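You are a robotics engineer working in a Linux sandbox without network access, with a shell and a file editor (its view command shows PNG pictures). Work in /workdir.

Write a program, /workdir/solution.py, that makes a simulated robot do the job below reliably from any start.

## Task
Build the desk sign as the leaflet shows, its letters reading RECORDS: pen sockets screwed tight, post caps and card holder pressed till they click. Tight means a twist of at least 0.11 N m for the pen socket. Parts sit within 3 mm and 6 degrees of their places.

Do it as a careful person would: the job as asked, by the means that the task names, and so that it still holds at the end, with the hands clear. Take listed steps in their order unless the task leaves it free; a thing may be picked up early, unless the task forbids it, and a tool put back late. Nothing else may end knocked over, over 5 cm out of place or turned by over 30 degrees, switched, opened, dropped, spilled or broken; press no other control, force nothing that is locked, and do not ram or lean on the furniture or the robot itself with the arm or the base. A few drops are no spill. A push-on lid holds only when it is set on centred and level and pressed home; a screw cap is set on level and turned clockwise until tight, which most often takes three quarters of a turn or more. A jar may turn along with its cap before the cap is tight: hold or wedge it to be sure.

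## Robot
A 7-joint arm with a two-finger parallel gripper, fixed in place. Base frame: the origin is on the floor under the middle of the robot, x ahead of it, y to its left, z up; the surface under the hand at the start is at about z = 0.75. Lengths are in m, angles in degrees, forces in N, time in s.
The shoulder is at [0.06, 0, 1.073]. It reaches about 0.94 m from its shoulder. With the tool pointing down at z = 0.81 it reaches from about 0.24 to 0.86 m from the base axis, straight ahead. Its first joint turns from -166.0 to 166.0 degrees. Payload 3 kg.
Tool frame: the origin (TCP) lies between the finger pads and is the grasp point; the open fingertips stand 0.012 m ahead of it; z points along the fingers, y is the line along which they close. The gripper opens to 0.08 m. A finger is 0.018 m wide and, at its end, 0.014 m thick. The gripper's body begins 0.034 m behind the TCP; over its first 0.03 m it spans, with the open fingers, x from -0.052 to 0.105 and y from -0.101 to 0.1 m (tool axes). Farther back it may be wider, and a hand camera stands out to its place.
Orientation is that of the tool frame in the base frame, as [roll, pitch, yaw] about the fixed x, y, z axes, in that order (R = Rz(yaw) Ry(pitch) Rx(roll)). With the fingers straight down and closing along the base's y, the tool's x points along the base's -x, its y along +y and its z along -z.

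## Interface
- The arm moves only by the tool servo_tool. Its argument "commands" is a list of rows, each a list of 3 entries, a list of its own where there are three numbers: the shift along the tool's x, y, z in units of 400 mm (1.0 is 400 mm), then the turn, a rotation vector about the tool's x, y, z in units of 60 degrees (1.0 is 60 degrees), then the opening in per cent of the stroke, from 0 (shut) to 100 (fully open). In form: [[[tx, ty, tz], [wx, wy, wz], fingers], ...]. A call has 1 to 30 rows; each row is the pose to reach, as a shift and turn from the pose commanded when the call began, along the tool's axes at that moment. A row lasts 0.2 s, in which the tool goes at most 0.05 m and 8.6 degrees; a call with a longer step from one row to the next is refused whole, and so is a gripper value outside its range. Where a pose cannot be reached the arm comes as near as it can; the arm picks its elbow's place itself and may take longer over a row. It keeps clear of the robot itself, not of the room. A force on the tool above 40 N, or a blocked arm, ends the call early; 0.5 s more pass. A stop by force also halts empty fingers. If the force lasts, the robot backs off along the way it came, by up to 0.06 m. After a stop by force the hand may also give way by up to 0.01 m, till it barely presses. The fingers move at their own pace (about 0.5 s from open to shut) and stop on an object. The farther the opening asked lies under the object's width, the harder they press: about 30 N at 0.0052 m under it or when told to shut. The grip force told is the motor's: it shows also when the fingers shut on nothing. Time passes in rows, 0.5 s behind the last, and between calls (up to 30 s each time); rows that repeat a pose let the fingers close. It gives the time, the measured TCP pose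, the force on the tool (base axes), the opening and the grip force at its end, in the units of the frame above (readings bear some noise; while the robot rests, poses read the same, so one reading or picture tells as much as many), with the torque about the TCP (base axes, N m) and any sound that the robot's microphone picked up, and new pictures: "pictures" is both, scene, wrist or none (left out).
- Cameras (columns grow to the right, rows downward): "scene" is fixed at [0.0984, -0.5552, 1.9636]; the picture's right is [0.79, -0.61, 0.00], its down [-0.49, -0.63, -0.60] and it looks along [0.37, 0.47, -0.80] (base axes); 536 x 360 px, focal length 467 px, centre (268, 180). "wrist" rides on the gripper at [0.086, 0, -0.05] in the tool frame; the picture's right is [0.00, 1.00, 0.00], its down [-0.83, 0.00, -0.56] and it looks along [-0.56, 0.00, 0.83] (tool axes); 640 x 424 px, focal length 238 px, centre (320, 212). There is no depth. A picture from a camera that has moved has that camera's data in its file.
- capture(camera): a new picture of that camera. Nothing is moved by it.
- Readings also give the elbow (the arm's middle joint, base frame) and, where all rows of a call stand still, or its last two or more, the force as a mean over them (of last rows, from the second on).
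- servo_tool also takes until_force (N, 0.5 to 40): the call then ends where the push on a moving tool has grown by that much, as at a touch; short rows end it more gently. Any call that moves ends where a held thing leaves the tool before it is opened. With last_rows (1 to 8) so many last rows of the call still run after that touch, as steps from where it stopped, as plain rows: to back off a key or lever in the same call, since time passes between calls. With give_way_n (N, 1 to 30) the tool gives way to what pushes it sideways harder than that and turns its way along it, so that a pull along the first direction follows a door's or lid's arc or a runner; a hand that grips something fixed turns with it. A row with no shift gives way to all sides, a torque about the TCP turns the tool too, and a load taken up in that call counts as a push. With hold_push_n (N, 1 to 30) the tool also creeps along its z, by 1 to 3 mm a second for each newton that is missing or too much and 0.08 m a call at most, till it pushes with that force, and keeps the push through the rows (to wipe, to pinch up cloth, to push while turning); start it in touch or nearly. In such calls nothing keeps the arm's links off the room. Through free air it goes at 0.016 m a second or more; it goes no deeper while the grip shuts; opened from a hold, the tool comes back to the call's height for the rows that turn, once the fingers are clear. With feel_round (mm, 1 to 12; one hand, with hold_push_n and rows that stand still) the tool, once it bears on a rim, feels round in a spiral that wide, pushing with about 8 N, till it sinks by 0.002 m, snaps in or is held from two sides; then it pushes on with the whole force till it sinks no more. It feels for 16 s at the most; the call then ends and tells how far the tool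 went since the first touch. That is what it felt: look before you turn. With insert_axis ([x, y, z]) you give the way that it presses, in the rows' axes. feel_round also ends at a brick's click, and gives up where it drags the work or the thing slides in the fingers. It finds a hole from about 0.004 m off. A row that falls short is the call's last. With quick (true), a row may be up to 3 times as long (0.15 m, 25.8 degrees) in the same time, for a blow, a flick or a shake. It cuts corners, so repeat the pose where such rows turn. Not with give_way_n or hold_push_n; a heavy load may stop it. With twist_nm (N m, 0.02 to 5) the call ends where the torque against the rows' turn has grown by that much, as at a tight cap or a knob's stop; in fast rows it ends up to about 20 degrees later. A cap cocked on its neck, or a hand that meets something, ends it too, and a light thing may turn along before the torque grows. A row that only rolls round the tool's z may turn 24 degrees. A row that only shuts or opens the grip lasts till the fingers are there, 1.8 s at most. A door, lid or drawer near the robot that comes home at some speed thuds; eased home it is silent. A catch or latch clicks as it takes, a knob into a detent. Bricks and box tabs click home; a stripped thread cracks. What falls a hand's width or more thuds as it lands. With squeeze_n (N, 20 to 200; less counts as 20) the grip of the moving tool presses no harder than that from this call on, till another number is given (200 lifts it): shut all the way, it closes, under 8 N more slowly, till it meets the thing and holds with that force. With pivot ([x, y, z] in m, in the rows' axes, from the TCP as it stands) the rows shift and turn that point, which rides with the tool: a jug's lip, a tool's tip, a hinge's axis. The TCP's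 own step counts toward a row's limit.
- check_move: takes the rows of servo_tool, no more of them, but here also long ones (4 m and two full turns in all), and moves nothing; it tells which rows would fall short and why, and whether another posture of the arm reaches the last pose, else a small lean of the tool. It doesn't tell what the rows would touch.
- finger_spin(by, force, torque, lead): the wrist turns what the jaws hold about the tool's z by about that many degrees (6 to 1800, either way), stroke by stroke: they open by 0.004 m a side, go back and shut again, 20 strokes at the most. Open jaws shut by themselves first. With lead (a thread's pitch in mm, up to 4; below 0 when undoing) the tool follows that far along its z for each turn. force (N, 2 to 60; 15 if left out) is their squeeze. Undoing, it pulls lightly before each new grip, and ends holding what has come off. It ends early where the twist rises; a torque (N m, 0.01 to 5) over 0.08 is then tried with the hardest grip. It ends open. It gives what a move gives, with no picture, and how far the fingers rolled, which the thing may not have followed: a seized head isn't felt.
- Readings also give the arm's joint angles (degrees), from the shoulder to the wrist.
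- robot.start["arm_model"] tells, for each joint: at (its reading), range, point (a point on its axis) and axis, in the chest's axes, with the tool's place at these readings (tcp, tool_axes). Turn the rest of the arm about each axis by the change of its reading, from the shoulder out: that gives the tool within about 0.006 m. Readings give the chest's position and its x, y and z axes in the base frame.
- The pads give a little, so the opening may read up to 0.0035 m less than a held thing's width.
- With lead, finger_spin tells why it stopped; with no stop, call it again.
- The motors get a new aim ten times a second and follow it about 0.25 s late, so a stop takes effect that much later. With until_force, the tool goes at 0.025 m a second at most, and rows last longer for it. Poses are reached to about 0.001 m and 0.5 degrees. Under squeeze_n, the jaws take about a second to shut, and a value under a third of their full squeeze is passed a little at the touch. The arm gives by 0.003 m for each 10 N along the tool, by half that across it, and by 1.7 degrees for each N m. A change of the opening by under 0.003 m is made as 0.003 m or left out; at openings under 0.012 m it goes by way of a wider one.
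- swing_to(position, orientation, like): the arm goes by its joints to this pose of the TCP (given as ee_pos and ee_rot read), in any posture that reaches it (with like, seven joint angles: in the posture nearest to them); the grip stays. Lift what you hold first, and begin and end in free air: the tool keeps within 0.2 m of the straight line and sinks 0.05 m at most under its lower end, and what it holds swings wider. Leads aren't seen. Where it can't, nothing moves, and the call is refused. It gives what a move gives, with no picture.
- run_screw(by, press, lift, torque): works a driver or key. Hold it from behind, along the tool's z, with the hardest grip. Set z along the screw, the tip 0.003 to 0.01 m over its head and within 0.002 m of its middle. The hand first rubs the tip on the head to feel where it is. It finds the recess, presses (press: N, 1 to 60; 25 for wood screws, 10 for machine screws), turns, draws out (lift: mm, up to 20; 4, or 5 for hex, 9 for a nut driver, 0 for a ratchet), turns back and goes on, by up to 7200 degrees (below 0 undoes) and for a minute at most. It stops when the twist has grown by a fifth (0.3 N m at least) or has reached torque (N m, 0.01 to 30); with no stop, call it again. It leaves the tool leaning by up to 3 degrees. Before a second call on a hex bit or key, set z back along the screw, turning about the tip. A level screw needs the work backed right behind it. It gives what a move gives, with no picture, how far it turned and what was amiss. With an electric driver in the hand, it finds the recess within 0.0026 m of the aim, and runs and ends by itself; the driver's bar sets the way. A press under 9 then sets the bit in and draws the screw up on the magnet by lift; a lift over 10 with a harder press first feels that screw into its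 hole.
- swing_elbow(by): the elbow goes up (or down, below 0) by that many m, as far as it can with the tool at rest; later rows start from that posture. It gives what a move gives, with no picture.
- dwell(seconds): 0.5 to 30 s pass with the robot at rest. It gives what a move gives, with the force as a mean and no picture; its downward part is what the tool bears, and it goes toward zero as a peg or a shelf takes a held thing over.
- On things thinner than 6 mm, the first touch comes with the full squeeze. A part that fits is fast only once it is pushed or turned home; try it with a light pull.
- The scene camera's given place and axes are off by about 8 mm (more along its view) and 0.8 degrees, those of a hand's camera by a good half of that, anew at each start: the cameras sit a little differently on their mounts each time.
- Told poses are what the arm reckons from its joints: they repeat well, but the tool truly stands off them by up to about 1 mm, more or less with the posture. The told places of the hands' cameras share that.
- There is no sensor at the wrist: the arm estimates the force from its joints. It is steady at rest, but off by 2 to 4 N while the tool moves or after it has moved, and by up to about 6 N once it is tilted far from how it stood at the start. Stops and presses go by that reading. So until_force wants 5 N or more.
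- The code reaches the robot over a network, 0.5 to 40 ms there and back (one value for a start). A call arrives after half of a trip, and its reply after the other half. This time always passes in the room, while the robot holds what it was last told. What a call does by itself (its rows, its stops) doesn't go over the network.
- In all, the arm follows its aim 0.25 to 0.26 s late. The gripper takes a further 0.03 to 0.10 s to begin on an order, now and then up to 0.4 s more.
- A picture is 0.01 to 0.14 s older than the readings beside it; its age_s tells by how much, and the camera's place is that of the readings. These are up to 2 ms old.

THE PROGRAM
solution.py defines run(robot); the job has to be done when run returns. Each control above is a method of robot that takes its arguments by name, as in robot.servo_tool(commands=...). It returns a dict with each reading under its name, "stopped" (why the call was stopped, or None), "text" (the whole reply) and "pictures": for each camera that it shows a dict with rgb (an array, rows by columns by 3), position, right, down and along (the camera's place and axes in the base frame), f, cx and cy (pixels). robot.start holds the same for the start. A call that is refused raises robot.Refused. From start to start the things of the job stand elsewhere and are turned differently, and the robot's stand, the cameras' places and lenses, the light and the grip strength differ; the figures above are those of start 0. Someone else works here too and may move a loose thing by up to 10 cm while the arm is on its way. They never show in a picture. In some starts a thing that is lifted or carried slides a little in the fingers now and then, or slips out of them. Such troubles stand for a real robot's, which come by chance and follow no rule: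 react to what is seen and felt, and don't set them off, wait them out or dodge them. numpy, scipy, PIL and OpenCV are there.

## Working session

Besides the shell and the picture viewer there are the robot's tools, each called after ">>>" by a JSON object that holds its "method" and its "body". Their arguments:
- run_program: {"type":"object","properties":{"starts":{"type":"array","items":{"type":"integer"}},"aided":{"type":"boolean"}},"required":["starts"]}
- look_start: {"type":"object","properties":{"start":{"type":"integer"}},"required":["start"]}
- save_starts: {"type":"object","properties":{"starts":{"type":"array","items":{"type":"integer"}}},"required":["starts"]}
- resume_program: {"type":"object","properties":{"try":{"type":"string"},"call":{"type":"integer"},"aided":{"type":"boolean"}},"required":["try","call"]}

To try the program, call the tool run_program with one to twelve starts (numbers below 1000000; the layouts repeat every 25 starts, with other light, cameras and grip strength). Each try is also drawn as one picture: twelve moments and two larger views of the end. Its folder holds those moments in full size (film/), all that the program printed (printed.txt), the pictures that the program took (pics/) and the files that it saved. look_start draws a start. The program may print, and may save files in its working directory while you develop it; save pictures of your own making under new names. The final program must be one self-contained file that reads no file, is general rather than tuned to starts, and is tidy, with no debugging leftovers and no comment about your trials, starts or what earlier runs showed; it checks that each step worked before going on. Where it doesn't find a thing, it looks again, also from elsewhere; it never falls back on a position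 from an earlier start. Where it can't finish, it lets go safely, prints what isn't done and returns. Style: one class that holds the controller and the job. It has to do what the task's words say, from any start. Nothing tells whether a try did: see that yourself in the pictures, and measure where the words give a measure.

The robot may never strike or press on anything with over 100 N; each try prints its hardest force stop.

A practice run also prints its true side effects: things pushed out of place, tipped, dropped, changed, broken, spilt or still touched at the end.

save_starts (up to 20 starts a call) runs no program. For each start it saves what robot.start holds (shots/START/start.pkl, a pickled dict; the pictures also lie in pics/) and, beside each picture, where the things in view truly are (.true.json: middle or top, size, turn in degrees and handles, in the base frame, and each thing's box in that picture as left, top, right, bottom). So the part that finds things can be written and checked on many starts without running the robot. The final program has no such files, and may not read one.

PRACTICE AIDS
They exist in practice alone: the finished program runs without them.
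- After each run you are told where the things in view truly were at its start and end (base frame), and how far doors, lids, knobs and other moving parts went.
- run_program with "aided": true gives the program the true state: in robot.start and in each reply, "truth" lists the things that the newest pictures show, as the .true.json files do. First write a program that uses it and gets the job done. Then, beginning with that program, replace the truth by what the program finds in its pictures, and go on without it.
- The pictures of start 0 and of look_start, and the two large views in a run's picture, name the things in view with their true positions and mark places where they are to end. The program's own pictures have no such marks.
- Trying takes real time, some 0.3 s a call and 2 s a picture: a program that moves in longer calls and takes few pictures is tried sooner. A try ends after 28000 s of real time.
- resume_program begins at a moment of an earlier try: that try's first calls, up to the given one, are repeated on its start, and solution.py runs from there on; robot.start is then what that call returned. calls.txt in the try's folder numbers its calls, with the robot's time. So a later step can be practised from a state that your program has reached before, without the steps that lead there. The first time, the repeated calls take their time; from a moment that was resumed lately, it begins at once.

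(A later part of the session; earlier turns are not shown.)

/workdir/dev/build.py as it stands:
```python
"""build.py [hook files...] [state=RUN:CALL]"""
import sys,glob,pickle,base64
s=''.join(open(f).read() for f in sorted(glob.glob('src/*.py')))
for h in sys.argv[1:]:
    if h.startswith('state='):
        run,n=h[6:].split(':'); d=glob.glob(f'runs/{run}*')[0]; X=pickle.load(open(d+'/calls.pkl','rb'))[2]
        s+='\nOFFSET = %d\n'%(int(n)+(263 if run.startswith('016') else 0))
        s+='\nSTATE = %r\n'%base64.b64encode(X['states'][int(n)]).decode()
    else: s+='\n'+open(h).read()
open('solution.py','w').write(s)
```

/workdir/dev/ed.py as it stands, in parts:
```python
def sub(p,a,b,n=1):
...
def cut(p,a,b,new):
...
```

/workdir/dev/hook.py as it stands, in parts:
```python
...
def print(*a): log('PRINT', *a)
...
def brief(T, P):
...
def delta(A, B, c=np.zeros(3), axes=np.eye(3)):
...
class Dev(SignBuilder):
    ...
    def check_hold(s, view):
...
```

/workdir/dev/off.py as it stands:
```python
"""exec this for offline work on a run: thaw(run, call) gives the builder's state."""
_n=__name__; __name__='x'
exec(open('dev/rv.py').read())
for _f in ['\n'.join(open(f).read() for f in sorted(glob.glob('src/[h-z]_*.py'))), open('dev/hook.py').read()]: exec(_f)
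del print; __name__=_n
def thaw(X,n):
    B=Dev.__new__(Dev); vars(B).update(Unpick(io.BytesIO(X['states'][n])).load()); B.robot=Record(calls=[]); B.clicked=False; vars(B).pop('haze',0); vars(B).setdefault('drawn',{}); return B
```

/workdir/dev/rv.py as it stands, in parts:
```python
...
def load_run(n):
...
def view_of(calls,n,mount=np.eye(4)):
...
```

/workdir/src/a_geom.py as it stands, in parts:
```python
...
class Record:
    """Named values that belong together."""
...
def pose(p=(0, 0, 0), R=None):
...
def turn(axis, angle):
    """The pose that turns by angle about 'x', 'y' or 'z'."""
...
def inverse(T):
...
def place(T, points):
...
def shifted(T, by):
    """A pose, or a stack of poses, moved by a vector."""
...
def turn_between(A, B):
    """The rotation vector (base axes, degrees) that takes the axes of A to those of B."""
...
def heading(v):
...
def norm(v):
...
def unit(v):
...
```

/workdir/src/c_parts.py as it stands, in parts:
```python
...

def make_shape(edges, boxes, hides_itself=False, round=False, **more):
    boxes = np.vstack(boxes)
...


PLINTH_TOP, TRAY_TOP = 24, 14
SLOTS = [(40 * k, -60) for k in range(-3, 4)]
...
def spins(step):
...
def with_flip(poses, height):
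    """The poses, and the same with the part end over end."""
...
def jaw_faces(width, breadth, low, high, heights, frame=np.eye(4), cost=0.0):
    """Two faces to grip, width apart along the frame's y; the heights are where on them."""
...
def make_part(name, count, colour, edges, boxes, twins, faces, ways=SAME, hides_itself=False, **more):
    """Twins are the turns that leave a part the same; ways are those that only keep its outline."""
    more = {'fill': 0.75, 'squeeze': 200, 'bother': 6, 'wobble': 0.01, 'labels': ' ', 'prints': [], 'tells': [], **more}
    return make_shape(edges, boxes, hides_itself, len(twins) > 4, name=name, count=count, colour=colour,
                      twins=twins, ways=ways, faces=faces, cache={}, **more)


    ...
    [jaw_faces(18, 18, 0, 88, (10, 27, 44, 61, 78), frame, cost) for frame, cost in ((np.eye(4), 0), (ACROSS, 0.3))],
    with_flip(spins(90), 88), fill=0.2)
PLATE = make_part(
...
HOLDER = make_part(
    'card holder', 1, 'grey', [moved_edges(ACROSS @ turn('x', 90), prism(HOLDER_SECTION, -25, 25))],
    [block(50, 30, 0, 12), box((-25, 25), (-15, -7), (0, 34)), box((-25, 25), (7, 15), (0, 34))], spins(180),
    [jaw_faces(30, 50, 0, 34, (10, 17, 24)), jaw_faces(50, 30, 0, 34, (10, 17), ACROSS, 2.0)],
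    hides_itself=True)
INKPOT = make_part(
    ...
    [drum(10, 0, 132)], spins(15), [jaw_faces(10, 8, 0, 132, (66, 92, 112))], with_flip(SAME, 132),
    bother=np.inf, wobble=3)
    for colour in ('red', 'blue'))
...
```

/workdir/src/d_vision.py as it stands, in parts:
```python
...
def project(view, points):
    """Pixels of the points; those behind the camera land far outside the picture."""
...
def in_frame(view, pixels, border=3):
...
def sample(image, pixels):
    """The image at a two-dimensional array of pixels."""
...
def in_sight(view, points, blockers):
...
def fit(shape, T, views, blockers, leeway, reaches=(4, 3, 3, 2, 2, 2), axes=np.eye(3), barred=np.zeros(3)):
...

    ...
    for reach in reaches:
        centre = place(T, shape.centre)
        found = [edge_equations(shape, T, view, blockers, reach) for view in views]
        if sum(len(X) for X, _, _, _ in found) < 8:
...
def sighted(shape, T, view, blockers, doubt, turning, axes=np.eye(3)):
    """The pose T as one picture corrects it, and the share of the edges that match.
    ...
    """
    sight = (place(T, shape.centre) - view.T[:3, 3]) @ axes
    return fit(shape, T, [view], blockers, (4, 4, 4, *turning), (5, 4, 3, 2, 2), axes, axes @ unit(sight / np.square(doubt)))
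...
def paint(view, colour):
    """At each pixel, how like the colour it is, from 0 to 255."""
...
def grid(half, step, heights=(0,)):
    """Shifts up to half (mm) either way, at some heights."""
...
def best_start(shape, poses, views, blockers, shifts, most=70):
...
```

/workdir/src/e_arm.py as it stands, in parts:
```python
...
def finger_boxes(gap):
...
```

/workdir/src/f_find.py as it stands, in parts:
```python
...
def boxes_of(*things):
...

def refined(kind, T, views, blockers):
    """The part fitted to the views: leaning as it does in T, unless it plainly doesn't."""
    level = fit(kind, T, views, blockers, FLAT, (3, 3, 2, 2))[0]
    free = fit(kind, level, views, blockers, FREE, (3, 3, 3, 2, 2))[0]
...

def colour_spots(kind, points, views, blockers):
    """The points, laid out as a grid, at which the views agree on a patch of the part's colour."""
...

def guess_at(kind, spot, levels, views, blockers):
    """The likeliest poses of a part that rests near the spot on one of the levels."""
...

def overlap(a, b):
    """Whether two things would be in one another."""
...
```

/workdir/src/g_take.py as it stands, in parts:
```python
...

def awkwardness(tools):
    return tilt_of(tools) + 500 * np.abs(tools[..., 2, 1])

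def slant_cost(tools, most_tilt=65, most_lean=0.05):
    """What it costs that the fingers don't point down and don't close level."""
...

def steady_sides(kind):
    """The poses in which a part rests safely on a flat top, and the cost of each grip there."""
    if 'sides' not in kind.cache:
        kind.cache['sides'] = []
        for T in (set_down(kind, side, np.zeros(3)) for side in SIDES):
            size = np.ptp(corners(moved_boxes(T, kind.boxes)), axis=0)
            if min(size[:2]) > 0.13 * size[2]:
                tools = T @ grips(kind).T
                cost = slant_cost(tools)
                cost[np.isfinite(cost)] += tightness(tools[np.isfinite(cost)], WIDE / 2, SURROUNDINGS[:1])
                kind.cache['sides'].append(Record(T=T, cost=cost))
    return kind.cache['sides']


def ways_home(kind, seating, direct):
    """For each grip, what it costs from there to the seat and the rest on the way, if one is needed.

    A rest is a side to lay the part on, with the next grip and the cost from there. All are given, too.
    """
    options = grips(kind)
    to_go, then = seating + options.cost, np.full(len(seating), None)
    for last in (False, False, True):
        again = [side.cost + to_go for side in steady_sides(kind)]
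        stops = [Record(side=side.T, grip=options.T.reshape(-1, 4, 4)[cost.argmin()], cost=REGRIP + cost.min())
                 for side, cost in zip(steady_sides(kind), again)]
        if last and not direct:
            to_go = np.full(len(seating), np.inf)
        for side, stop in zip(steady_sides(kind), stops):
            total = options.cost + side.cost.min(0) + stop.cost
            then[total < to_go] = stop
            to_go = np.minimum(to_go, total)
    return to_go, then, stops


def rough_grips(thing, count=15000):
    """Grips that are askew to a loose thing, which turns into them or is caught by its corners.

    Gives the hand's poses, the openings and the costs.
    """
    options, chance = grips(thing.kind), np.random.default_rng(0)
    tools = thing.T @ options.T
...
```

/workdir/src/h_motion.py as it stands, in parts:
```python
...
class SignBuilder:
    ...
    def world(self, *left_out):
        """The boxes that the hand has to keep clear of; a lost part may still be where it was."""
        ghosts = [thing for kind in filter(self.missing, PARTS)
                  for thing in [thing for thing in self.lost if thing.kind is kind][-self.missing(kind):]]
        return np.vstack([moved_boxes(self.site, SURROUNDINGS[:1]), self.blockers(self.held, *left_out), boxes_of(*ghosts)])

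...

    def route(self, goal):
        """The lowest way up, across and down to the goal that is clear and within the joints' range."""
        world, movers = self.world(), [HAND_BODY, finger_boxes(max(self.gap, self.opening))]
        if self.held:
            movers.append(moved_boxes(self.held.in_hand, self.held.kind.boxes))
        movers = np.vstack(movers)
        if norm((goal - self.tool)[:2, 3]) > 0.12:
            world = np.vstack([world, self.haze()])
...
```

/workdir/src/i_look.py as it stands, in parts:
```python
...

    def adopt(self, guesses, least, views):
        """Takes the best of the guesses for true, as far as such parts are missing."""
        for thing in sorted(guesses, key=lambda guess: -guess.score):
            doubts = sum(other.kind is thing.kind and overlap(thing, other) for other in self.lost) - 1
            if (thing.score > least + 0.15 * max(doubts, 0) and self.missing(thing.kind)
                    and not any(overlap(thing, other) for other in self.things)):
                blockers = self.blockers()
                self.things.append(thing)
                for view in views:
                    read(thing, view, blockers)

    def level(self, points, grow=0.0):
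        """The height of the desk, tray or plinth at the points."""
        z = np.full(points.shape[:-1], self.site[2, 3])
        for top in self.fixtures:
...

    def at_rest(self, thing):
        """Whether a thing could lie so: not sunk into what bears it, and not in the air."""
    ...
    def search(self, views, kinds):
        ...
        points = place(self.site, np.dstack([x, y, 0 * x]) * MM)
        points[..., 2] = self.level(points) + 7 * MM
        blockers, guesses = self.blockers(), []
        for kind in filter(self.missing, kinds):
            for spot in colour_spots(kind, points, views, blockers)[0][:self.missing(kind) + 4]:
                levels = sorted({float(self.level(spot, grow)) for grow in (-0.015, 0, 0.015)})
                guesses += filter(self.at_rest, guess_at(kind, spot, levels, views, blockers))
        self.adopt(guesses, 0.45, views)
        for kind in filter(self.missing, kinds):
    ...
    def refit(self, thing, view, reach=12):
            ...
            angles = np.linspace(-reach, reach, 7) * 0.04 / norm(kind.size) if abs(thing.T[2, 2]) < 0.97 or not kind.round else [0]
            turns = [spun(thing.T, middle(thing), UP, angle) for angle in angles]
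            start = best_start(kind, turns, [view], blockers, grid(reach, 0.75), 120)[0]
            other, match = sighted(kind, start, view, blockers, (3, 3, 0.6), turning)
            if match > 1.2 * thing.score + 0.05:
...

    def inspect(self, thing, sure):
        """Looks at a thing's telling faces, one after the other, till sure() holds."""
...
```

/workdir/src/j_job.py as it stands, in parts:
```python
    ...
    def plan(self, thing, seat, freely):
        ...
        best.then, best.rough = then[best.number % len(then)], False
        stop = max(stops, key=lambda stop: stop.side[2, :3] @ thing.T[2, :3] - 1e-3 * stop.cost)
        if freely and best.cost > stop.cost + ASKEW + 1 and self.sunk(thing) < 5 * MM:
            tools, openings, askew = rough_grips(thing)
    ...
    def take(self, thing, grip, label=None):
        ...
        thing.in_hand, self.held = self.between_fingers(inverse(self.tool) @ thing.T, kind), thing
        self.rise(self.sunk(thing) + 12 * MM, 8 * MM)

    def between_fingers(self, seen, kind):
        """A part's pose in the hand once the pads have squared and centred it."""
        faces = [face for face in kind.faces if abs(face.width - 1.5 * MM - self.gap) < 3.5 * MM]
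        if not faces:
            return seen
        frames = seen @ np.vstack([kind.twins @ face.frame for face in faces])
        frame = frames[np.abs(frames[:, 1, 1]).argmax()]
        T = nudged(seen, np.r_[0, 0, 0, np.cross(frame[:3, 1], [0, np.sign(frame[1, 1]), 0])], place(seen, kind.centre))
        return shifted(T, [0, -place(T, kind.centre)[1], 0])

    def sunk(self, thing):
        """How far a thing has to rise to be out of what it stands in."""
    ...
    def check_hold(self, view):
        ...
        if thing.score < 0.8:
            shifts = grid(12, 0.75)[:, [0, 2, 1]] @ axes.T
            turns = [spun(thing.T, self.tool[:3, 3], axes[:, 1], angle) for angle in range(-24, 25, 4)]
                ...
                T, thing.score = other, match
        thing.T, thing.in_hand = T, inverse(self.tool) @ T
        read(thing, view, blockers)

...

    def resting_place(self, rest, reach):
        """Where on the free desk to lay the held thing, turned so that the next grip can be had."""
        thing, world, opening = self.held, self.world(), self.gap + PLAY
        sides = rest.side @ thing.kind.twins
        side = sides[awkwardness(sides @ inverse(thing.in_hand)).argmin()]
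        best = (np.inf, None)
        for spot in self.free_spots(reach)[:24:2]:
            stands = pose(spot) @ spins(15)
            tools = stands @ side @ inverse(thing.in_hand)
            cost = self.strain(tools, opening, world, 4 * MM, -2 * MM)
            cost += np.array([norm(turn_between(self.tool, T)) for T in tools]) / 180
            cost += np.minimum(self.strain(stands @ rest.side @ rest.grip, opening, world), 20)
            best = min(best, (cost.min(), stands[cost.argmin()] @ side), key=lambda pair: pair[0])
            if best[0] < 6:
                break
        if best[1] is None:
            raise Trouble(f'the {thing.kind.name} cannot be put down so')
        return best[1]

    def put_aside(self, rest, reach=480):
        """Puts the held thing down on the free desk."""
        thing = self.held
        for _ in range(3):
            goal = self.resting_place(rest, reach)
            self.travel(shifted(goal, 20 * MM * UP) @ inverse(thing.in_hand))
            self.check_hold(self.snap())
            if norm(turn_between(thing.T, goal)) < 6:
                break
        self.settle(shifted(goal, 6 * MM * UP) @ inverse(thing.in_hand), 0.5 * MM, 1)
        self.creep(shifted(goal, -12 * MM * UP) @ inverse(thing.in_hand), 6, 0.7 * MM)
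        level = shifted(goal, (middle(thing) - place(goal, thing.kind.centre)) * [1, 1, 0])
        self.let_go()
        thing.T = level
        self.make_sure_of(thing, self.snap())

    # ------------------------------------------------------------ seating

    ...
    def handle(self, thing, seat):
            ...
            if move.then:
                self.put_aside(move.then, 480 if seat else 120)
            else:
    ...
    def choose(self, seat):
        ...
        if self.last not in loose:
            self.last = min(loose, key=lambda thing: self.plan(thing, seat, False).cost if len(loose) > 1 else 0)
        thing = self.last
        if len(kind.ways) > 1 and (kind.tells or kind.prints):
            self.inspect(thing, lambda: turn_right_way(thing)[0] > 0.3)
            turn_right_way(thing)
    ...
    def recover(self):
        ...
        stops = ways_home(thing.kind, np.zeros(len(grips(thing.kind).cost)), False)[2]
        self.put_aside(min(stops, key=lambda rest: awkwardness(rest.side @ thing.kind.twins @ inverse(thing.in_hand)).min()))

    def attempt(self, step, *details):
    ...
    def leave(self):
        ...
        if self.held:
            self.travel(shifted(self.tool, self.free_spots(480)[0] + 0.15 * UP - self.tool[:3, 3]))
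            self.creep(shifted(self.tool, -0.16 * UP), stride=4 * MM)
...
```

View /workdir/v/a.png

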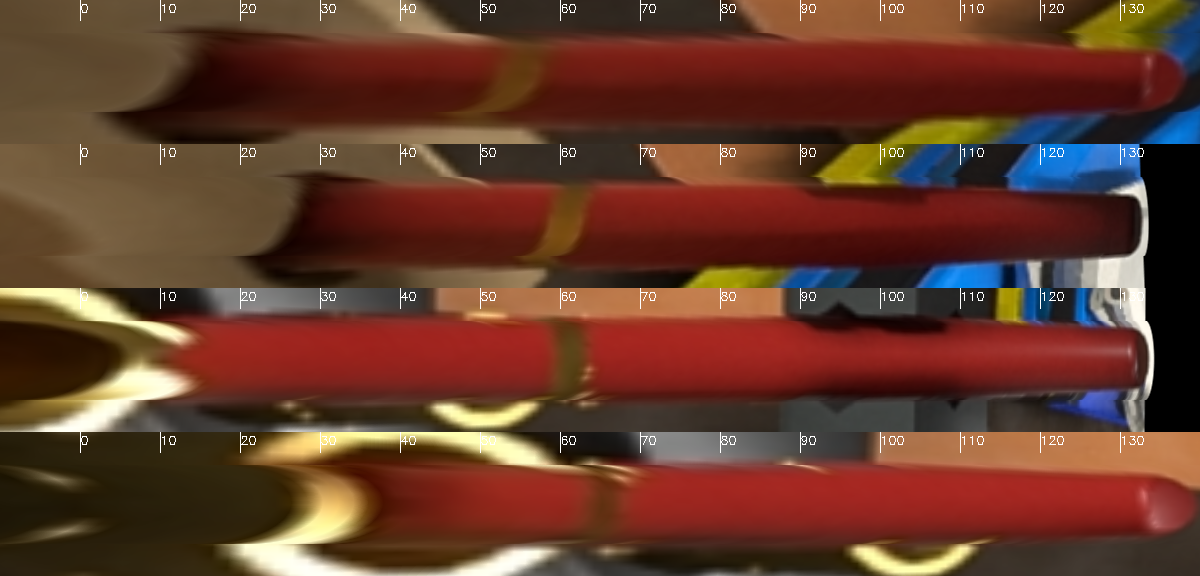

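```bash
cd /workdir; cat dev/ed.py; cat > /tmp/e.py <<'E'
exec(open('dev/ed.py').read())
G='src/g_take.py'
# leaning put-downs
cut(G,'def steady_sides(kind):','def rough_grips','''def steady_sides(kind):
    """The sides on which a part rests safely, with what each grip costs to take it from there and to put it there.

    To be put there it may also be let go at a lean, from which it drops flat.
    """
    if 'sides' not in kind.cache:
        kind.cache['sides'] = []
        for side in SIDES:
            size = np.ptp(corners(moved_boxes(side, kind.boxes)), axis=0)
            if min(size[:2]) > 0.13 * size[2]:
                leans = [('x', 0)] + [(axis, angle) for axis, foot in zip('yx', size) for angle in (15, -15, 30, -30)
                                      if abs(angle) < 0.55 * heading([size[2], foot])]
                poses = np.array([set_down(kind, turn(*lean) @ side, np.zeros(3)) for lean in leans])
                risks = np.array([abs(angle) / 8 for _, angle in leans])
                tools = poses[:, None, None] @ grips(kind).T
                cost = slant_cost(tools) + risks[:, None, None]
                cost[np.isfinite(cost)] += tightness(tools[np.isfinite(cost)], WIDE / 2, SURROUNDINGS[:1])
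                kind.cache['sides'].append(Record(T=poses[0], poses=poses, risks=risks, take=cost[0], put=cost.min((0, 1))))
    return kind.cache['sides']


def ways_home(kind, seating, direct):
    """For each grip, what it costs from there to the seat and the rest on the way, if one is needed.

    A rest is a side to lay the part on, with the next grip and the cost from there. All are given, too.
    """
    options = grips(kind)
    to_go, then = seating + options.cost, np.full(len(seating), None)
    for last in (False, False, False, True):
        again = [side.take + to_go for side in steady_sides(kind)]
        stops = [Record(side=side, grip=options.T.reshape(-1, 4, 4)[cost.argmin()], cost=REGRIP + cost.min())
                 for side, cost in zip(steady_sides(kind), again)]
        if last and not direct:
            to_go = np.full(len(seating), np.inf)
        for stop in stops:
            total = options.cost + stop.side.put + stop.cost
            then[total < to_go] = stop
            to_go = np.minimum(to_go, total)
    return to_go, then, stops


def lay_down(thing, side):
    """The best way to let the held thing go on a side: its cost, its pose then, and its pose at rest."""
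    poses = side.poses[:, None] @ thing.kind.twins
    tools = (poses @ inverse(thing.in_hand)).reshape(-1, 4, 4)
    cost = (tilt_of(tools) / 45) ** 2 + 30 * tools[:, 2, 1] ** 2 + np.repeat(side.risks, poses.shape[1])
    cost += np.minimum(tightness(tools, WIDE / 2, SURROUNDINGS[:1], least=-2 * MM), 50)
    lean, twin = np.unravel_index(cost.argmin(), poses.shape[:2])
    return cost.min(), poses[lean, twin], poses[0, twin]


''')
cut(G,'def awkwardness','def slant_cost','')
sub('j','''        stop = max(stops, key=lambda stop: stop.side[2, :3] @ thing.T[2, :3] - 1e-3 * stop.cost)
''','''        stop = max(stops, key=lambda stop: stop.side.T[2, :3] @ thing.T[2, :3])
''')
cut('j','    def resting_place(','    # ------------------------------------------------------------ seating','''    def resting_place(self, rest, reach):
        """Where on the free desk to let the held thing go, turned for the next grip, and how it then rests."""
        thing, world, opening = self.held, self.world(), self.gap + PLAY
        _, side, flat = lay_down(thing, rest.side)
        best = (np.inf, None)
        for spot in self.free_spots(reach)[:24:2]:
            stands = pose(spot) @ spins(15)
            tools = stands @ side @ inverse(thing.in_hand)
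            cost = self.strain(tools, opening, world, 4 * MM, -2 * MM)
            cost += np.array([norm(turn_between(self.tool, T)) for T in tools]) / 180
            cost += np.minimum(self.strain(stands @ rest.side.T @ rest.grip, opening, world), 20)
            best = min(best, (cost.min(), stands[cost.argmin()]), key=lambda pair: pair[0])
            if best[0] < 6:
                break
        if best[1] is None:
            raise Trouble(f'the {thing.kind.name} cannot be put down so')
        return best[1] @ side, best[1] @ flat

    def put_aside(self, rest, reach=300):
        """Puts the held thing down on the free desk."""
        thing = self.held
        for _ in range(3):
            goal, flat = self.resting_place(rest, reach)
            self.travel(shifted(goal, 20 * MM * UP) @ inverse(thing.in_hand))
            self.check_hold(self.snap())
            if norm(turn_between(thing.T, goal)) < 6:
                break
        self.settle(shifted(goal, 6 * MM * UP) @ inverse(thing.in_hand), 0.5 * MM, 1)
        self.creep(shifted(goal, -12 * MM * UP) @ inverse(thing.in_hand), 6, 0.7 * MM)
        flat = shifted(flat, (middle(thing) - place(flat, thing.kind.centre)) * [1, 1, 0])
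        self.let_go()
        thing.T = flat
        self.make_sure_of(thing, self.snap())

''')
sub('j','''        self.put_aside(min(stops, key=lambda rest: awkwardness(rest.side @ thing.kind.twins @ inverse(thing.in_hand)).min()))
''','''        self.put_aside(min(stops, key=lambda rest: lay_down(thing, rest.side)[0]))
''')
sub('j','self.put_aside(move.then, 480 if seat else 120)','self.put_aside(move.then, 400 if seat else 120)')
sub('j','def put_aside(self, rest, reach=300):','def put_aside(self, rest, reach=400):')
sub('j','self.free_spots(480)[0]','self.free_spots(400)[0]')
# holder
sub('c','''    'card holder', 1, 'grey', [moved_edges(ACROSS @ turn('x', 90), prism(HOLDER_SECTION, -25, 25))],
''','''    'card holder', 1, 'grey',
    [moved_edges(ACROSS @ turn('x', 90), prism(HOLDER_SECTION, -25, 25)),
     *(edge_rows([*a, 12], [*b, 12], out, out, HOLLOW) for a, b, out, _ in sides(rectangle(50, 30)))],
''')
sub('c','jaw_faces(50, 30, 0, 34, (10, 17), ACROSS, 2.0)','jaw_faces(50, 30, 0, 12, (6,), ACROSS, 2.0)')
E
python /tmp/e.py; cat > dev/t10.py <<'E'
exec(open('dev/off.py').read())
for kind in PARTS:
    se=next(s for s in SEATS if s.kind is kind); o=grips(kind); t0=time.time()
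    seating=(6*slant_cost(o.T,se.most_tilt)).min(0)
    to_go,then,stops=ways_home(kind,seating,True)
    print(kind.name,' '.join('%s:%.1f'%(''.join('%+d'%round(x) for x in s.side.T[2,:3]),s.cost-REGRIP) for s in stops),'%.1fs'%(time.time()-t0))
E
OMP_NUM_THREADS=1 python dev/t10.py
```

```text
def sub(p,a,b,n=1):
    p=_f(p); s=open(p).read(); assert a in s,(p,a); open(p,'w').write(s.replace(a,b) if n==0 else s.replace(a,b,n))
def cut(p,a,b,new):
    p=_f(p); s=open(p).read(); i=s.index(a); j=s.index(b,i) if b else len(s); open(p,'w').write(s[:i]+new+s[j:])
def _f(p):
    import glob
    return glob.glob(f'/workdir/src/{p}_*.py')[0] if len(p)==1 else '/workdir/'+p
name plate +0+1+0:inf +0-1+0:inf 0.0s
card pack +0+0+1:0.0 +0+1+0:16.8 +0-1+0:16.8 -1+0+0:4.5 +1+0+0:4.5 +0+0-1:9.9 0.0s
red pen +0+1+0:18.8 +0-1+0:18.8 -1+0+0:18.8 +1+0+0:18.8 0.0s
blue pen +0+1+0:18.8 +0-1+0:18.8 -1+0+0:18.8 +1+0+0:18.8 0.0s
post +0+0+1:0.1 +0+1+0:7.2 +0-1+0:7.2 -1+0+0:6.9 +1+0+0:6.9 +0+0-1:13.3 0.0s
inkpot +0+0+1:0.0 +0+1+0:7.3 +0-1+0:7.3 -1+0+0:6.4 +1+0+0:6.4 +0+0-1:11.9 0.0s
clip pot +0+0+1:0.0 +0+1+0:6.5 +0-1+0:6.5 -1+0+0:6.5 +1+0+0:6.5 +0+0-1:12.9 0.1s
pen socket +0+0+1:0.0 +0+1+0:6.9 +0-1+0:6.9 -1+0+0:6.9 +1+0+0:6.9 +0+0-1:13.4 0.2s
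post cap +0+0+1:1.0 +0+1+0:9.0 +0-1+0:9.0 -1+0+0:9.0 +1+0+0:9.0 +0+0-1:18.8 0.0s
card holder +0+0+1:0.0 +0+1+0:10.1 +0-1+0:10.1 -1+0+0:5.8 +1+0+0:5.8 +0+0-1:12.2 0.0s
letter +0+0+1:0.0 +0+1+0:8.2 +0-1+0:8.2 -1+0+0:6.0 +1+0+0:6.0 +0+0-1:12.0 0.1s
```

```bash
cd /workdir; cat > /tmp/e.py <<'E'
exec(open('dev/ed.py').read())
# pivots and leaning pens
cut('c','def make_shape(','PLINTH_TOP, TRAY_TOP','''def make_shape(edges, boxes, hides_itself=False, round=False, pivot=None, **more):
    boxes = np.vstack(boxes)
    ends = corners(boxes)
    centre = (ends.min(0) + ends.max(0)) / 2
    return Record(edges=np.vstack(edges), boxes=boxes, hides_itself=hides_itself, round=round, centre=centre,
                  pivot=centre if pivot is None else pivot, size=np.ptp(ends, axis=0), **more)


''')
sub('c',"""    more = {'fill': 0.75, 'squeeze': 200, 'bother': 6, 'wobble': 0.01, 'labels': ' ', 'prints': [], 'tells': [], **more}
""","""    more = {'fill': 0.75, 'probes': (7,), 'squeeze': 200, 'bother': 6, 'wobble': 0.01, 'labels': ' ',
            'prints': [], 'tells': [], **more}
""")
sub('c',"with_flip(spins(90), 88), fill=0.2)","with_flip(spins(90), 88), fill=0.2, probes=(10, 84))")
sub('c',"bother=np.inf, wobble=3)","bother=np.inf, wobble=3, pivot=33 * MM * UP)")
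sub('d',"        centre = place(T, shape.centre)\n        found","        centre = place(T, shape.pivot)\n        found")
sub('d',"sight = (place(T, shape.centre) - view.T[:3, 3]) @ axes","sight = (place(T, shape.pivot) - view.T[:3, 3]) @ axes")
sub('f','''def refined(kind, T, views, blockers):
    """The part fitted to the views: leaning as it does in T, unless it plainly doesn't."""
''','''def leans_in_hole(kind, T):
    return kind.wobble > 1 and T[2, 2] > 0.9


def leanings(kind, T):
    """The poses in which a pen may lean in the hole where it stands."""
    upright = pose(place(T, kind.pivot)) @ turn('z', heading(T[:3, 0]))
    return [upright @ turn('x', a) @ turn('y', b) @ pose(-kind.pivot)
            for a, b, _ in grid(12, 1.5) / MM if np.hypot(a, b) < 13]


def refined(kind, T, views, blockers):
    """The part fitted to the views: leaning as it does in T, unless it plainly doesn't."""
    if leans_in_hole(kind, T):
        T = best_start(kind, leanings(kind, T), views, blockers, grid(2, 2))[0]
''')
sub('i','''            turns = [spun(thing.T, middle(thing), UP, angle) for angle in angles]
            start = best_start(kind, turns, [view], blockers, grid(reach, 0.75), 120)[0]
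''','''            turns, shifts = [spun(thing.T, middle(thing), UP, angle) for angle in angles], grid(reach, 0.75)
            if leans_in_hole(kind, thing.T):
                turns, shifts = leanings(kind, thing.T), grid(1.5, 1.5)
            start = best_start(kind, turns, [view], blockers, shifts, 120)[0]
''')
# search
sub('i','''        points[..., 2] = self.level(points) + 7 * MM
        blockers, guesses = self.blockers(), []
        for kind in filter(self.missing, kinds):
            for spot in colour_spots(kind, points, views, blockers)[0][:self.missing(kind) + 4]:
                levels''','''        points[..., 2] = self.level(points)
        blockers, guesses = self.blockers(), []
        for kind in filter(self.missing, kinds):
            for spot in [spot for height in kind.probes for spot in colour_spots(
                    kind, points, height * MM, views, blockers)[:self.missing(kind) + 4]]:
                levels''')
cut('f','def colour_spots(','def guess_at(','''def colour_spots(kind, ground, height, views, blockers):
    """The points, so high over a grid, at which the views agree on a patch of the part's colour; the best first."""
    points = ground + height * UP
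    total, weight = np.zeros(points.shape[:2]), np.zeros(points.shape[:2]) + 3
    for view in views:
        eye, pixels = view.T[:3, 3], project(view, points)
        shows = in_frame(view, pixels) & (norm(points - eye) < 0.5) & (eye[2] > points[..., 2] + 0.02)
        if shows.any():
            sight = points[shows] - eye
            shows[shows] = in_sight(view, points[shows] - sight / sight[:, 2:] * (height - 7 * MM), blockers)
            near = shows * norm(points - eye) ** -2.0
            total, weight = total + near * sample(paint(view, kind.colour), pixels) / 255, weight + near
    agreed = cv2.GaussianBlur(total / weight, (0, 0), 1.5) / kind.fill
    agreed -= cv2.GaussianBlur(agreed, (0, 0), 10)
    peaks = (agreed >= cv2.dilate(agreed, np.ones((7, 7)))) & (agreed > 0.15)
    return points[peaks][np.argsort(-agreed[peaks])]


''')
cut('i','    def adopt(','    def level(','''    def adopt(self, guesses, least, views):
        """Takes the best of the guesses for true, as far as such parts are missing; what was wrong before counts less."""
        guesses = list(guesses)
        for thing in guesses:
            thing.worth = thing.score - 0.1 * sum(alike(thing, other) for other in self.lost)
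        for thing in sorted(guesses, key=lambda guess: -guess.worth):
            if (thing.worth > least - 0.1 * (thing.score > least) and self.missing(thing.kind)
                    and not any(overlap(thing, other) for other in self.things)):
                blockers = self.blockers()
                self.things.append(thing)
                for view in views:
                    read(thing, view, blockers)

''')
sub('i',"thing.worth > least - 0.1 * (thing.score > least) and self.missing(thing.kind)\n                    and not","min(thing.score, thing.worth + 0.1) > least and self.missing(thing.kind)\n                    and not")
sub('f','''def overlap(a, b):''','''def alike(a, b):
    """Whether two things are the same part in much the same pose."""
    if a.kind is not b.kind or norm(middle(a) - middle(b)) > 8 * MM:
        return False
    return np.einsum('ij,nij->n', a.T[:3, :3], (b.T @ np.vstack(b.kind.ways[:, None] @ b.kind.twins))[:, :3, :3]).max() > 2.9


def overlap(a, b):''')
# hold
cut('j','''            shifts = grid(12, 0.75)[:, [0, 2, 1]] @ axes.T''','''        thing.T, thing.in_hand = T, inverse(self.tool) @ T
        read''','''            across = unit(np.cross(middle(thing) - view.T[:3, 3], axes[:, 1]))
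            slip = (across + 3 * across[2] * UP) / (1 + 3 * across[2] ** 2)
            turns = [spun(thing.T, self.tool[:3, 3], axes[:, 1], angle) for angle in range(-30, 31, 3)]
            start = best_start(kind, turns, [view], blockers, np.outer(np.arange(-12, 12.1, 0.6), slip * MM), 120)[0]
            other, match = sighted(kind, start, view, blockers, (3, 0.3, 4), (0.5, 10, 0.5), axes)
            moved = norm(turn_between(T, other)) / 100 + norm((other - T)[:3] @ [*kind.centre, 1]) / 0.1
            if match > 1.2 * thing.score + 0.03 + moved:
                T, thing.score = other, match
''')
# overhangs
sub('j','''        self.rise(self.sunk(thing) + 12 * MM, 8 * MM)

''','''        self.rise(self.sunk(thing) + 12 * MM, 8 * MM)
        self.sidestep()

    def sidestep(self):
        """Takes the hand and what it holds out from under anything that overhangs them."""
        steps = grid(9, 9)
        columns = np.array([shifted(self.tool, step + lift * UP) for step in steps for lift in np.arange(0, 0.1, 0.01)])
        gaps = clearance(moved_boxes(columns, self.movers()), self.world(), 6 * MM).reshape(len(steps), -1)
        here = gaps[len(steps) // 2]
        if here.min() < min(here[0] - 0.5 * MM, 4 * MM):
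            self.settle(shifted(self.tool, steps[(gaps.min(1) - 0.01 * norm(steps)).argmax()]), 1 * MM, 1)

''')
sub('h','''        world, movers = self.world(), [HAND_BODY, finger_boxes(max(self.gap, self.opening))]
        if self.held:
            movers.append(moved_boxes(self.held.in_hand, self.held.kind.boxes))
        movers = np.vstack(movers)
''','''        world, movers = self.world(), self.movers()
''')
sub('h','''    def route(self, goal):''','''    def movers(self):
        """The boxes of the hand and of what it holds, in the tool's frame."""
        load = moved_boxes(self.held.in_hand, self.held.kind.boxes) if self.held else NO_BOXES
        return np.vstack([HAND_BODY, finger_boxes(max(self.gap, self.opening)), load])

    def route(self, goal):''')
sub('h','''        """The boxes that the hand has to keep clear of; a lost part may still be where it was."""
''','''        """The boxes that the hand has to keep clear of: also under the caps, and where a lost part was."""
        eaves = [moved_boxes(thing.T, block(25, 25, -64, 0)) for thing in self.seated.values() if thing.kind is CAP]
''')
sub('h',"self.blockers(self.held, *left_out), boxes_of(*ghosts)])","self.blockers(self.held, *left_out), boxes_of(*ghosts), *eaves])")
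E
python /tmp/e.py; cat dev/t7.py | head -40; ls dev/t*.py; sed -n 1,30p dev/t6.py
```

```text
# best possible margin of a straddling grip on the hard things, by kind of obstacle
_n2=__name__; __name__='y'
exec(open('dev/t6.py').read()); __name__=_n2
def scene2(s):
    if os.path.exists(f'v/state{s}.pkl'):
        return thaw({'states':{0:open(f'v/state{s}.pkl','rb').read()}},0)
    return scene(s)
def tools_of(t,P):
    c=middle(t); R=(Rotation.from_euler('z',P[:,:1],degrees=True)*Rotation.from_euler('x',P[:,2:3],degrees=True)*Rotation.from_euler('y',180-P[:,1:2],degrees=True)).as_matrix()
    T=np.tile(np.eye(4),(len(P),1,1)); T[:,:3,:3]=R; T[:,:3,3]=c-np.einsum('nij,nj->ni',R,np.c_[P[:,3],0*P[:,3],P[:,4]]*MM); return T
def margins(B,t,P,groups):
    T=tools_of(t,P); ax=np.abs(T[:,:3,1]@t.T[:3,2]); op=np.minimum(48*ax+22*np.sqrt(1-ax**2),(22+30*ax)/np.sqrt(1-ax**2+1e-6))*MM+PLAY
    fb=moved_boxes(T,finger_boxes(op)); hb=moved_boxes(T,HAND_BODY); out={}
    for n,g in groups.items():
        out['f:'+n]=clearance(fb,g,.02)/MM+3; out['b:'+n]=clearance(hb,g,.02)/MM
    q,sp=postures(B.arm,T); w=forward(B.arm,q)[0]; out['ik']=np.where(sp>-90,sp,-10-norm((w-T)[:,:3,3])/MM)
    out['arm']=arm_clearance(B.arm,q,np.vstack(list(groups.values())))/MM
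    return T,op,out
LO,HI=np.array([-999,-60,-20,-6,-4]),np.array([999,60,20,6,9])
def optimise(B,t,groups):
    r=np.random.default_rng(0); P=r.uniform([0,*LO[1:]],[360,*HI[1:]],(1500,5)); sc=np.array([20,12,8,4,4.])
    for it in range(7):
        T,op,m=margins(B,t,P,groups); v=np.min(list(m.values()),0); o=np.argsort(-v)
        if it==6: break
        el=P[o[:60 if it<3 else 15]]; P=np.vstack([el,np.clip(el[r.integers(len(el),size=600)]+r.normal(size=(600,5))*sc*.65**it,LO,HI)])
    k=o[0]; return v[k],P[k],op[k],{n:round(float(x[k]),0) for n,x in m.items() if x[k]<v[k]+2.5}
if __name__=='__main__':
  for s in map(int,sys.argv[1:]):
    B=scene2(s)
    for t in B.loose(SOCKET):
        p=place(inverse(B.site),middle(t))/MM
        if p[1]<60 or abs(t.T[2,2])>.9: continue
        sur=moved_boxes(B.site,SURROUNDINGS); lf=[f for f in B.fixtures if f.kind is LEAFLET]
        G={'desk':sur[:1],'keep':sur[1:],'leaf':boxes_of(*lf),'tray':boxes_of(*B.trays,B.plinth)}
        a=heading((inverse(B.site)@t.T)[:3,2])%180; tr=inverse(B.site)@B.trays[1].T; L=inverse(B.site)@lf[0].T
        print(s,'at %.0f %.0f %.0f axis %.0f r %.3f'%(*p,a,norm(middle(t)[:2]-B.arm.points[0][:2])),'tray %.0f %.0f %.0f'%(*tr[:2,3]/MM,heading(tr[:3,0])),'leaf %.0f %.0f %.0f'%(*L[:2,3]/MM,heading(L[:3,0])))
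        for name,more in (('bare',{}),('all',{o.kind.name+str(k):boxes_of(o) for k,o in enumerate(B.things) if o is not t and norm(middle(o)-middle(t))<.22})):
            v,P,op,m=optimise(B,t,{**G,**more}); print('     %s %.1f yaw %.0f tilt %.0f lean %.0f open %.0f'%(name,v,wrap(P[0]-heading(B.site[:3,0])),P[1],P[2],op/MM),m,flush=True)
            if v<0: break
dev/t1.py
dev/t10.py
dev/t11.py
dev/t12.py
dev/t13.py
dev/t14.py
dev/t15.py
dev/t16.py
dev/t17.py
dev/t18.py
dev/t2.py
dev/t3.py
dev/t4.py
dev/t5.py
dev/t6.py
dev/t7.py
dev/t8.py
dev/t9.py
dev/tri.py
import sys,time,pickle
exec(open('dev/off.py').read())
import types; M=types.SimpleNamespace(**globals()); exec(open('dev/fake.py').read())
import warnings; warnings.simplefilter('ignore')
def scene(s):
    B=SignBuilder(make(M,s)); c=pickle.load(open(f'v/things{s}.pkl','rb')); B.site=P=c['P']
    B.fixtures=[make_thing(k,T) for k,T in zip((PLINTH,LETTER_TRAY,FITTINGS_TRAY,LEAFLET),c['fx'])]; B.things=[make_thing(KIND[n],T,sc) for n,T,sc in c['things']]
    B.plinth,B.trays=B.fixtures[0],B.fixtures[1:3]
    return B
def topmap(B,c,half=130,size=320,mark=None,extra=()):
    im=np.full((size,size,3),255,np.uint8); c=place(inverse(B.site),c)/MM
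    bx=[(b,(200,200,200)) for b in B.blockers(*B.things)]+[(b,(255,0,0) if t is mark else (0,0,0)) for t in B.things for b in boxes_of(t)]+[(b,(0,160,0)) for b in extra]
    for b,col in bx:
        p=place(inverse(B.site),corners(b[None]))/MM; q=((p[:,:2]-c[:2])*[1,-1]*size/2/half+size/2).astype(np.int32)
        cv2.polylines(im,[cv2.convexHull(q)],True,col,1)
    for t in B.things:
        p=place(inverse(B.site),middle(t))/MM; q=((p[:2]-c[:2])*[1,-1]*size/2/half+size/2).astype(int); cv2.putText(im,t.kind.name[-4:]+'%.0f'%((corners(boxes_of(t))[:,2].max()-.75)/MM),(int(q[0])-20,int(q[1])),0,.38,(0,0,255))
    return im
if __name__=='__main__':
  ims=[]
  for s in map(int,sys.argv[1:]):
    B=scene(s); P=B.site
    for se in SEATS:
        k=se.kind; t0=time.time(); L=B.loose(k)[:1 if k is LETTER else 9]; opts=[(B.plan(t,se),t) for t in L]
        if not opts: print(s,k.name,'missing'); continue
        g,t=min(opts,key=lambda o:o[0].cost); where='%4.0f %4.0f %3.0f'%tuple(place(inverse(P),middle(t))/MM)
        if not np.isfinite(g.cost):
            print(s,k.name,where,'NO ROOM',brief(t.T,P),flush=True); im=topmap(B,middle(t),mark=t); cv2.putText(im,str(s),(2,14),0,.5,(255,0,255)); ims.append(im)
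        elif g.rough or g.in_the_way or g.cost>(16 if k is SOCKET else 8):
            print(s,k.name,where,'cost %.1f open %.0f'%(g.cost,g.opening/MM),'rough' if g.rough else 'aside' if g.then else 'home',brief(t.T@g.T,P)[-20:],[o.kind.name for o in g.in_the_way],'%.0fs'%(time.time()-t0),flush=True)
```

```bash
cd /workdir; grep -E "SEEK|FORGET|STEP" runs/022_start2/log.txt | grep -A3 -m1 FORGET | cut -c1-100;  grep -E "SEEK|FORGET|STEP" runs/022_start12/log.txt | grep -A3 -m1 "FORGET.*blue" | cut -c1-100; grep -E "SEEK|STEP" runs/022_start0/log.txt | grep -B1 -m1 "SEEK.*holder"
cat > dev/se.py <<'E'
"""se.py RUN state from to : searches again, offline, with the captures of these calls"""
exec(open('dev/off.py').read())
start,calls,X=load_run(sys.argv[1]); s,a,b=map(int,sys.argv[2:5]); B=thaw(X,s); P=B.site
views=[view_of(calls,n,B.mount) for n in range(a,b+1) if calls[n-1][0]=='capture' and 'wrist' in calls[n-1][2]['pictures']]
for v in views: v.gains=B.gains
print(len(views),'views; missing',[k.name for k in PARTS if B.missing(k)])
ad=SignBuilder.adopt
def adopt(s,g,least,v):
    g=list(g)
    for t in sorted(g,key=lambda t:-t.score)[:4]: print('   guess',t.kind.name,'%.2f'%t.score,brief(t.T,P))
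    k=len(s.things); ad(s,g,least,v)
    for t in s.things[k:]: print('FOUND',t.kind.name,'%.2f'%t.score,brief(t.T,P))
Dev.adopt=adopt
t0=time.time(); B.search(views,PARTS); print('%.0fs'%(time.time()-t0))
E
```

```text
  FORGET #222 post (-211.8 57.2 112.3 | -0.1 0.1 -75.3)
STEP #224 3 post  
  SEEK #270 post 1 -> 1
STEP #272 3 post  
  FORGET #525 blue pen (358.7 -81.7 17.4 | -1.9 -6.9 4.1)
STEP #527 19 blue pen  
  SEEK #575 blue pen 1 -> 1
STEP #577 19 blue pen  
STEP #537 7 card holder  
  SEEK #571 card holder 1 -> 0
```

```bash
cd /workdir; export OMP_NUM_THREADS=1; python dev/se.py 022_start2 224 225 234; python dev/se.py 022_start2 224 235 270;  python dev/se.py 022_start12 527 528 536; python dev/se.py 022_start0 537 538 571
```

```text
3 views; missing ['post']
   guess post 0.14 (-371.8 58.4 7.0 | 0.9 1.9 5.3)
   guess post 0.09 (-428.4 58.1 7.5 | 1.0 -2.4 9.0)
   guess post 0.00 (88.9 56.1 8.0 | 0.0 0.0 179.5)
   guess post 0.67 (-243.0 56.9 14.0 | 0.0 -0.0 116.3)
   guess post 0.39 (-430.6 118.5 23.3 | 90.7 -7.5 89.7)
   guess post 0.35 (-410.7 -18.3 30.9 | 92.3 -5.1 -176.7)
   guess post 0.34 (-72.7 63.6 2.5 | -4.1 9.5 121.4)
FOUND post 0.67 (-243.0 56.9 14.0 | 0.0 -0.0 116.3)
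1s
13 views; missing ['post']
   guess post 0.13 (89.6 55.6 8.0 | 0.0 0.0 -179.7)
   guess post 0.05 (-426.0 53.4 10.0 | -1.6 1.1 1.5)
   guess post 0.01 (-375.3 53.6 8.5 | -2.1 1.5 -4.3)
   guess post 0.54 (-243.5 57.8 14.0 | -0.0 -0.0 113.4)
   guess post 0.38 (-154.2 -70.5 35.1 | 89.8 -2.6 -179.6)
   guess post 0.36 (-250.2 75.1 14.0 | -0.0 -0.0 108.3)
   guess post 0.29 (-57.2 -25.6 43.1 | 96.7 -5.6 98.2)
FOUND post 0.54 (-243.5 57.8 14.0 | -0.0 -0.0 113.4)
3s
3 views; missing ['blue pen']
   guess blue pen 0.84 (357.8 -82.2 17.5 | -6.1 2.1 3.7)
   guess blue pen 0.00 (414.0 -82.1 18.8 | -12.0 4.4 2.9)
FOUND blue pen 0.84 (357.8 -82.2 17.5 | -6.1 2.1 3.7)
1s
13 views; missing ['inkpot', 'card holder']
   guess card holder 0.52 (404.5 -206.8 12.6 | -0.7 0.2 95.3)
   guess inkpot 0.52 (334.8 -148.9 14.0 | 0.0 -0.0 -103.5)
   guess card holder 0.48 (403.8 -206.9 46.9 | 180.0 0.1 95.4)
   guess card holder 0.32 (385.4 -210.3 30.8 | 91.9 1.5 98.5)
FOUND card holder 0.52 (404.5 -206.8 12.6 | -0.7 0.2 95.3)
FOUND inkpot 0.52 (334.8 -148.9 14.0 | 0.0 -0.0 -103.5)
6s
```

```bash
cd /workdir; export OMP_NUM_THREADS=1; cat > /tmp/q.py <<'E'
exec(open('dev/off.py').read())
start,calls,X=load_run('022_start0'); B=thaw(X,537); P=B.site
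full=HOLDER.edges; n0=len(prism(HOLDER_SECTION,-25,25))
for name,ns,spot in (('upright',(574,),(405,-208,14)),('upright',(589,592),(-477,-260,0)),('end',range(609,618),(0,-178,0)),('upright',(653,),(-481,-260,0)),('side',range(661,670),(-63,10,24)),('side',(688,691),(492,-275,0))):
    views=[view_of(calls,n,B.mount) for n in ns if calls[n-1][0]=='capture']
    for v in views: v.gains=B.gains
    sp=place(P,np.array(spot)*MM)
    for e in (full,full[:n0]):
        HOLDER.edges=e
        g=guess_at(HOLDER,sp,[sp[2]],views,NO_BOXES)
        print(name,len(views),len(e),' '.join('%s:%.2f'%(''.join('%+d'%round(x) for x in t.T[2,:3]),t.score) for t in sorted(g,key=lambda t:-t.score)))
E
python /tmp/q.py
```

```text
upright 1 450 +0+0+1:0.77 +0+0-1:0.48 +0+1+0:0.34
upright 1 374 +0+0+1:0.66 +0+0-1:0.50 +0+1+0:0.40
upright 2 450 +0+0+1:0.71 +0+1+0:0.27
upright 2 374 +0+0+1:0.77 +0+0-1:0.48 +0+1+0:0.31
end 3 450 -1+0+0:0.66
end 3 374 -1+0+0:0.70
upright 1 450 +0+0+1:0.77 +0+0-1:0.67 +0+1+0:0.54
upright 1 374 +0+0+1:0.80 +0+0-1:0.75 +0+1+0:0.68
side 3 450 +0+1+0:0.55
side 3 374 +0+1+0:0.58
side 1 450 +0+1+0:0.71 +0+0-1:0.55
side 1 374 +0+1+0:0.75 +0+0-1:0.48
```

```bash
cd /workdir; export OMP_NUM_THREADS=1; cat > /tmp/e.py <<'E'
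exec(open('dev/ed.py').read())
sub('j','''if len(loose) > 1 else 0)
''','''if len(loose) > 1 else 0)
            if kind.hides_itself:
                self.look_again(self.last)
''')
sub('i','''    def inspect(self, thing, sure):''','''    def look_again(self, thing):
        """Finds out from close by which way up a part lies."""
        kind, views, blockers = thing.kind, self.look_round(middle(thing), 70, 160, 3), self.blockers(thing)
        guesses = [refined(kind, thing.T, views, blockers)]
        guesses += filter(self.at_rest, guess_at(kind, middle(thing), self.levels(middle(thing)), views, blockers))
        thing.T = max(guesses, key=lambda guess: guess.score).T

    def inspect(self, thing, sure):''')
sub('i','''                levels = sorted({float(self.level(spot, grow)) for grow in (-0.015, 0, 0.015)})
                guesses += filter(self.at_rest, guess_at(kind, spot, levels, views, blockers))
''','''                guesses += filter(self.at_rest, guess_at(kind, spot, self.levels(spot), views, blockers))
''')
sub('i','''    def at_rest(self, thing):''','''    def levels(self, point):
        """The heights on which a part near the point may rest."""
        return sorted({float(self.level(point, grow)) for grow in (-0.015, 0, 0.015)})

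    def at_rest(self, thing):''')
E
python /tmp/e.py; cat dev/fake.py; python -m pyflakes --version; python dev/build.py; python -m pyflakes solution.py
```

```text
"""A kinematic stand-in for the robot, to catch plain errors."""
import pickle, numpy as np
def make(M, start):
    class Fake:
        class Refused(Exception): pass
        def __init__(s):
            s.start=pickle.load(open(f'shots/{start}/start.pkl','rb')); s.arm=M.arm_model(s.start); s.q=np.array(s.start['joint angles']); s.gap=.08; s.n=0
            s.T=M.forward(s.arm,s.q[None])[0][0]
        def reply(s):
            s.n+=1
            return {'ee_pos':s.T[:3,3],'ee_rot':M.Rotation.from_matrix(s.T[:3,:3]).as_euler('xyz',degrees=True),'joint angles':s.q,'finger_gap':s.gap,'stopped':None,'time_s':s.n,'text':''}
        def servo_tool(s,commands,**k):
            P=np.array([s.T@M.pose(np.array(c[0])*.4,M.Rotation.from_rotvec(np.array(c[1])*60,degrees=True).as_matrix()) for c in commands]); assert len(P)<=30
            for a,b in zip([s.T,*P],P): assert M.norm((a-b)[:3,3])<.05 and M.norm(M.turn_between(a,b))<8.6,(a,b)
            s.q=M.follow(s.arm,[s.q],P[:,None])[0][-1,0]; s.T=P[-1]; return s.reply()
        def swing_elbow(s,by): s.q=M.postures(s.arm,[s.T])[0][0]; print('elbow',round(by,3)); return s.reply()
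        def capture(s,camera): return {'pictures':{'wrist':s.start['pictures']['wrist']}}
    return Fake()
python3.13: No module named pyflakes
python3.13: No module named pyflakes
```

```bash
cd /workdir; export OMP_NUM_THREADS=1; cat > /tmp/q.py <<'E'
exec(open('dev/off.py').read())
start,calls,X=load_run('022_start12')
for n in sorted(X['states']):
    B=thaw(X,n)
    if B.held and calls[n-1][0]=='capture' and n>100 and B.held.kind in (CAP,HOLDER,POST,RED_PEN,PACK):
        B.settle=lambda *a: print('sidestep'); t=B.held
        B.sidestep(); v=view_of(calls,n,B.mount); v.gains=B.gains
        T0=t.T; out=[]
        for d in ((0,0,-5),(0,0,0)):
            t.T=spun(shifted(T0,np.array(d)*MM),B.tool[:3,3],B.tool[:3,1],7 if d[2]==0 else 0); SignBuilder.check_hold(B,v); out.append('%.2f %s'%(t.score,delta(T0,t.T,t.kind.centre,B.tool[:3,:3])))
        stops=ways_home(t.kind,np.zeros(len(grips(t.kind).cost)),False)[2]; r=min(stops,key=lambda r:lay_down(t,r.side)[0])
        try: g=brief(B.resting_place(r,400)[0],B.site)
        except Trouble as e: g=e
        print(n,t.kind.name,*out,g)
E
python /tmp/q.py
```

```text
173 post 0.61 [-0.1 0.0 4.7 | 0.2 3.2 -0.0] 0.66 [2.1 -0.1 0.1 | 0.1 4.9 0.0] (-360.0 -220.0 0.0 | 0.0 -0.0 29.9)
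191 post 0.86 [-1.0 0.1 -0.1 | -0.0 -0.5 0.0] 0.90 [-0.4 0.0 0.3 | -0.1 -2.0 0.0] (-360.0 -220.0 0.0 | -0.0 0.0 -150.1)
231 post cap 0.46 [-0.4 -1.5 6.1 | -0.1 0.2 0.0] 0.68 [0.3 -1.5 -0.0 | 0.1 3.0 -0.1] (-360.0 -220.0 0.0 | -0.0 0.0 179.9)
274 post cap 0.77 [0.2 0.2 -1.1 | 0.2 3.0 -0.4] 0.80 [0.6 -0.0 -1.4 | 0.1 3.4 -0.1] (-360.0 -220.0 0.0 | 0.0 -0.0 44.9)
294 card holder 0.62 [-1.3 -0.3 1.0 | -0.1 0.4 0.1] 0.59 [1.2 -1.0 -0.2 | -0.2 2.2 0.1] (-360.0 -220.0 0.0 | 0.0 -0.0 29.9)
360 card pack 0.89 [-2.4 -0.1 1.6 | -0.1 0.4 -0.0] 0.77 [-0.9 -0.4 -1.0 | 0.0 -0.2 0.4] (-360.0 -220.0 0.0 | 0.0 -0.0 44.9)
510 red pen 0.62 [-0.7 0.3 0.0 | -0.0 -0.0 -0.0] 0.65 [4.3 0.0 -0.7 | 0.2 7.3 -0.0] (-415.2 -234.7 4.3 | -50.8 37.8 -48.5)
```

```bash
cd /workdir; python dev/build.py dev/hook.py
```

```text
(no output)
```

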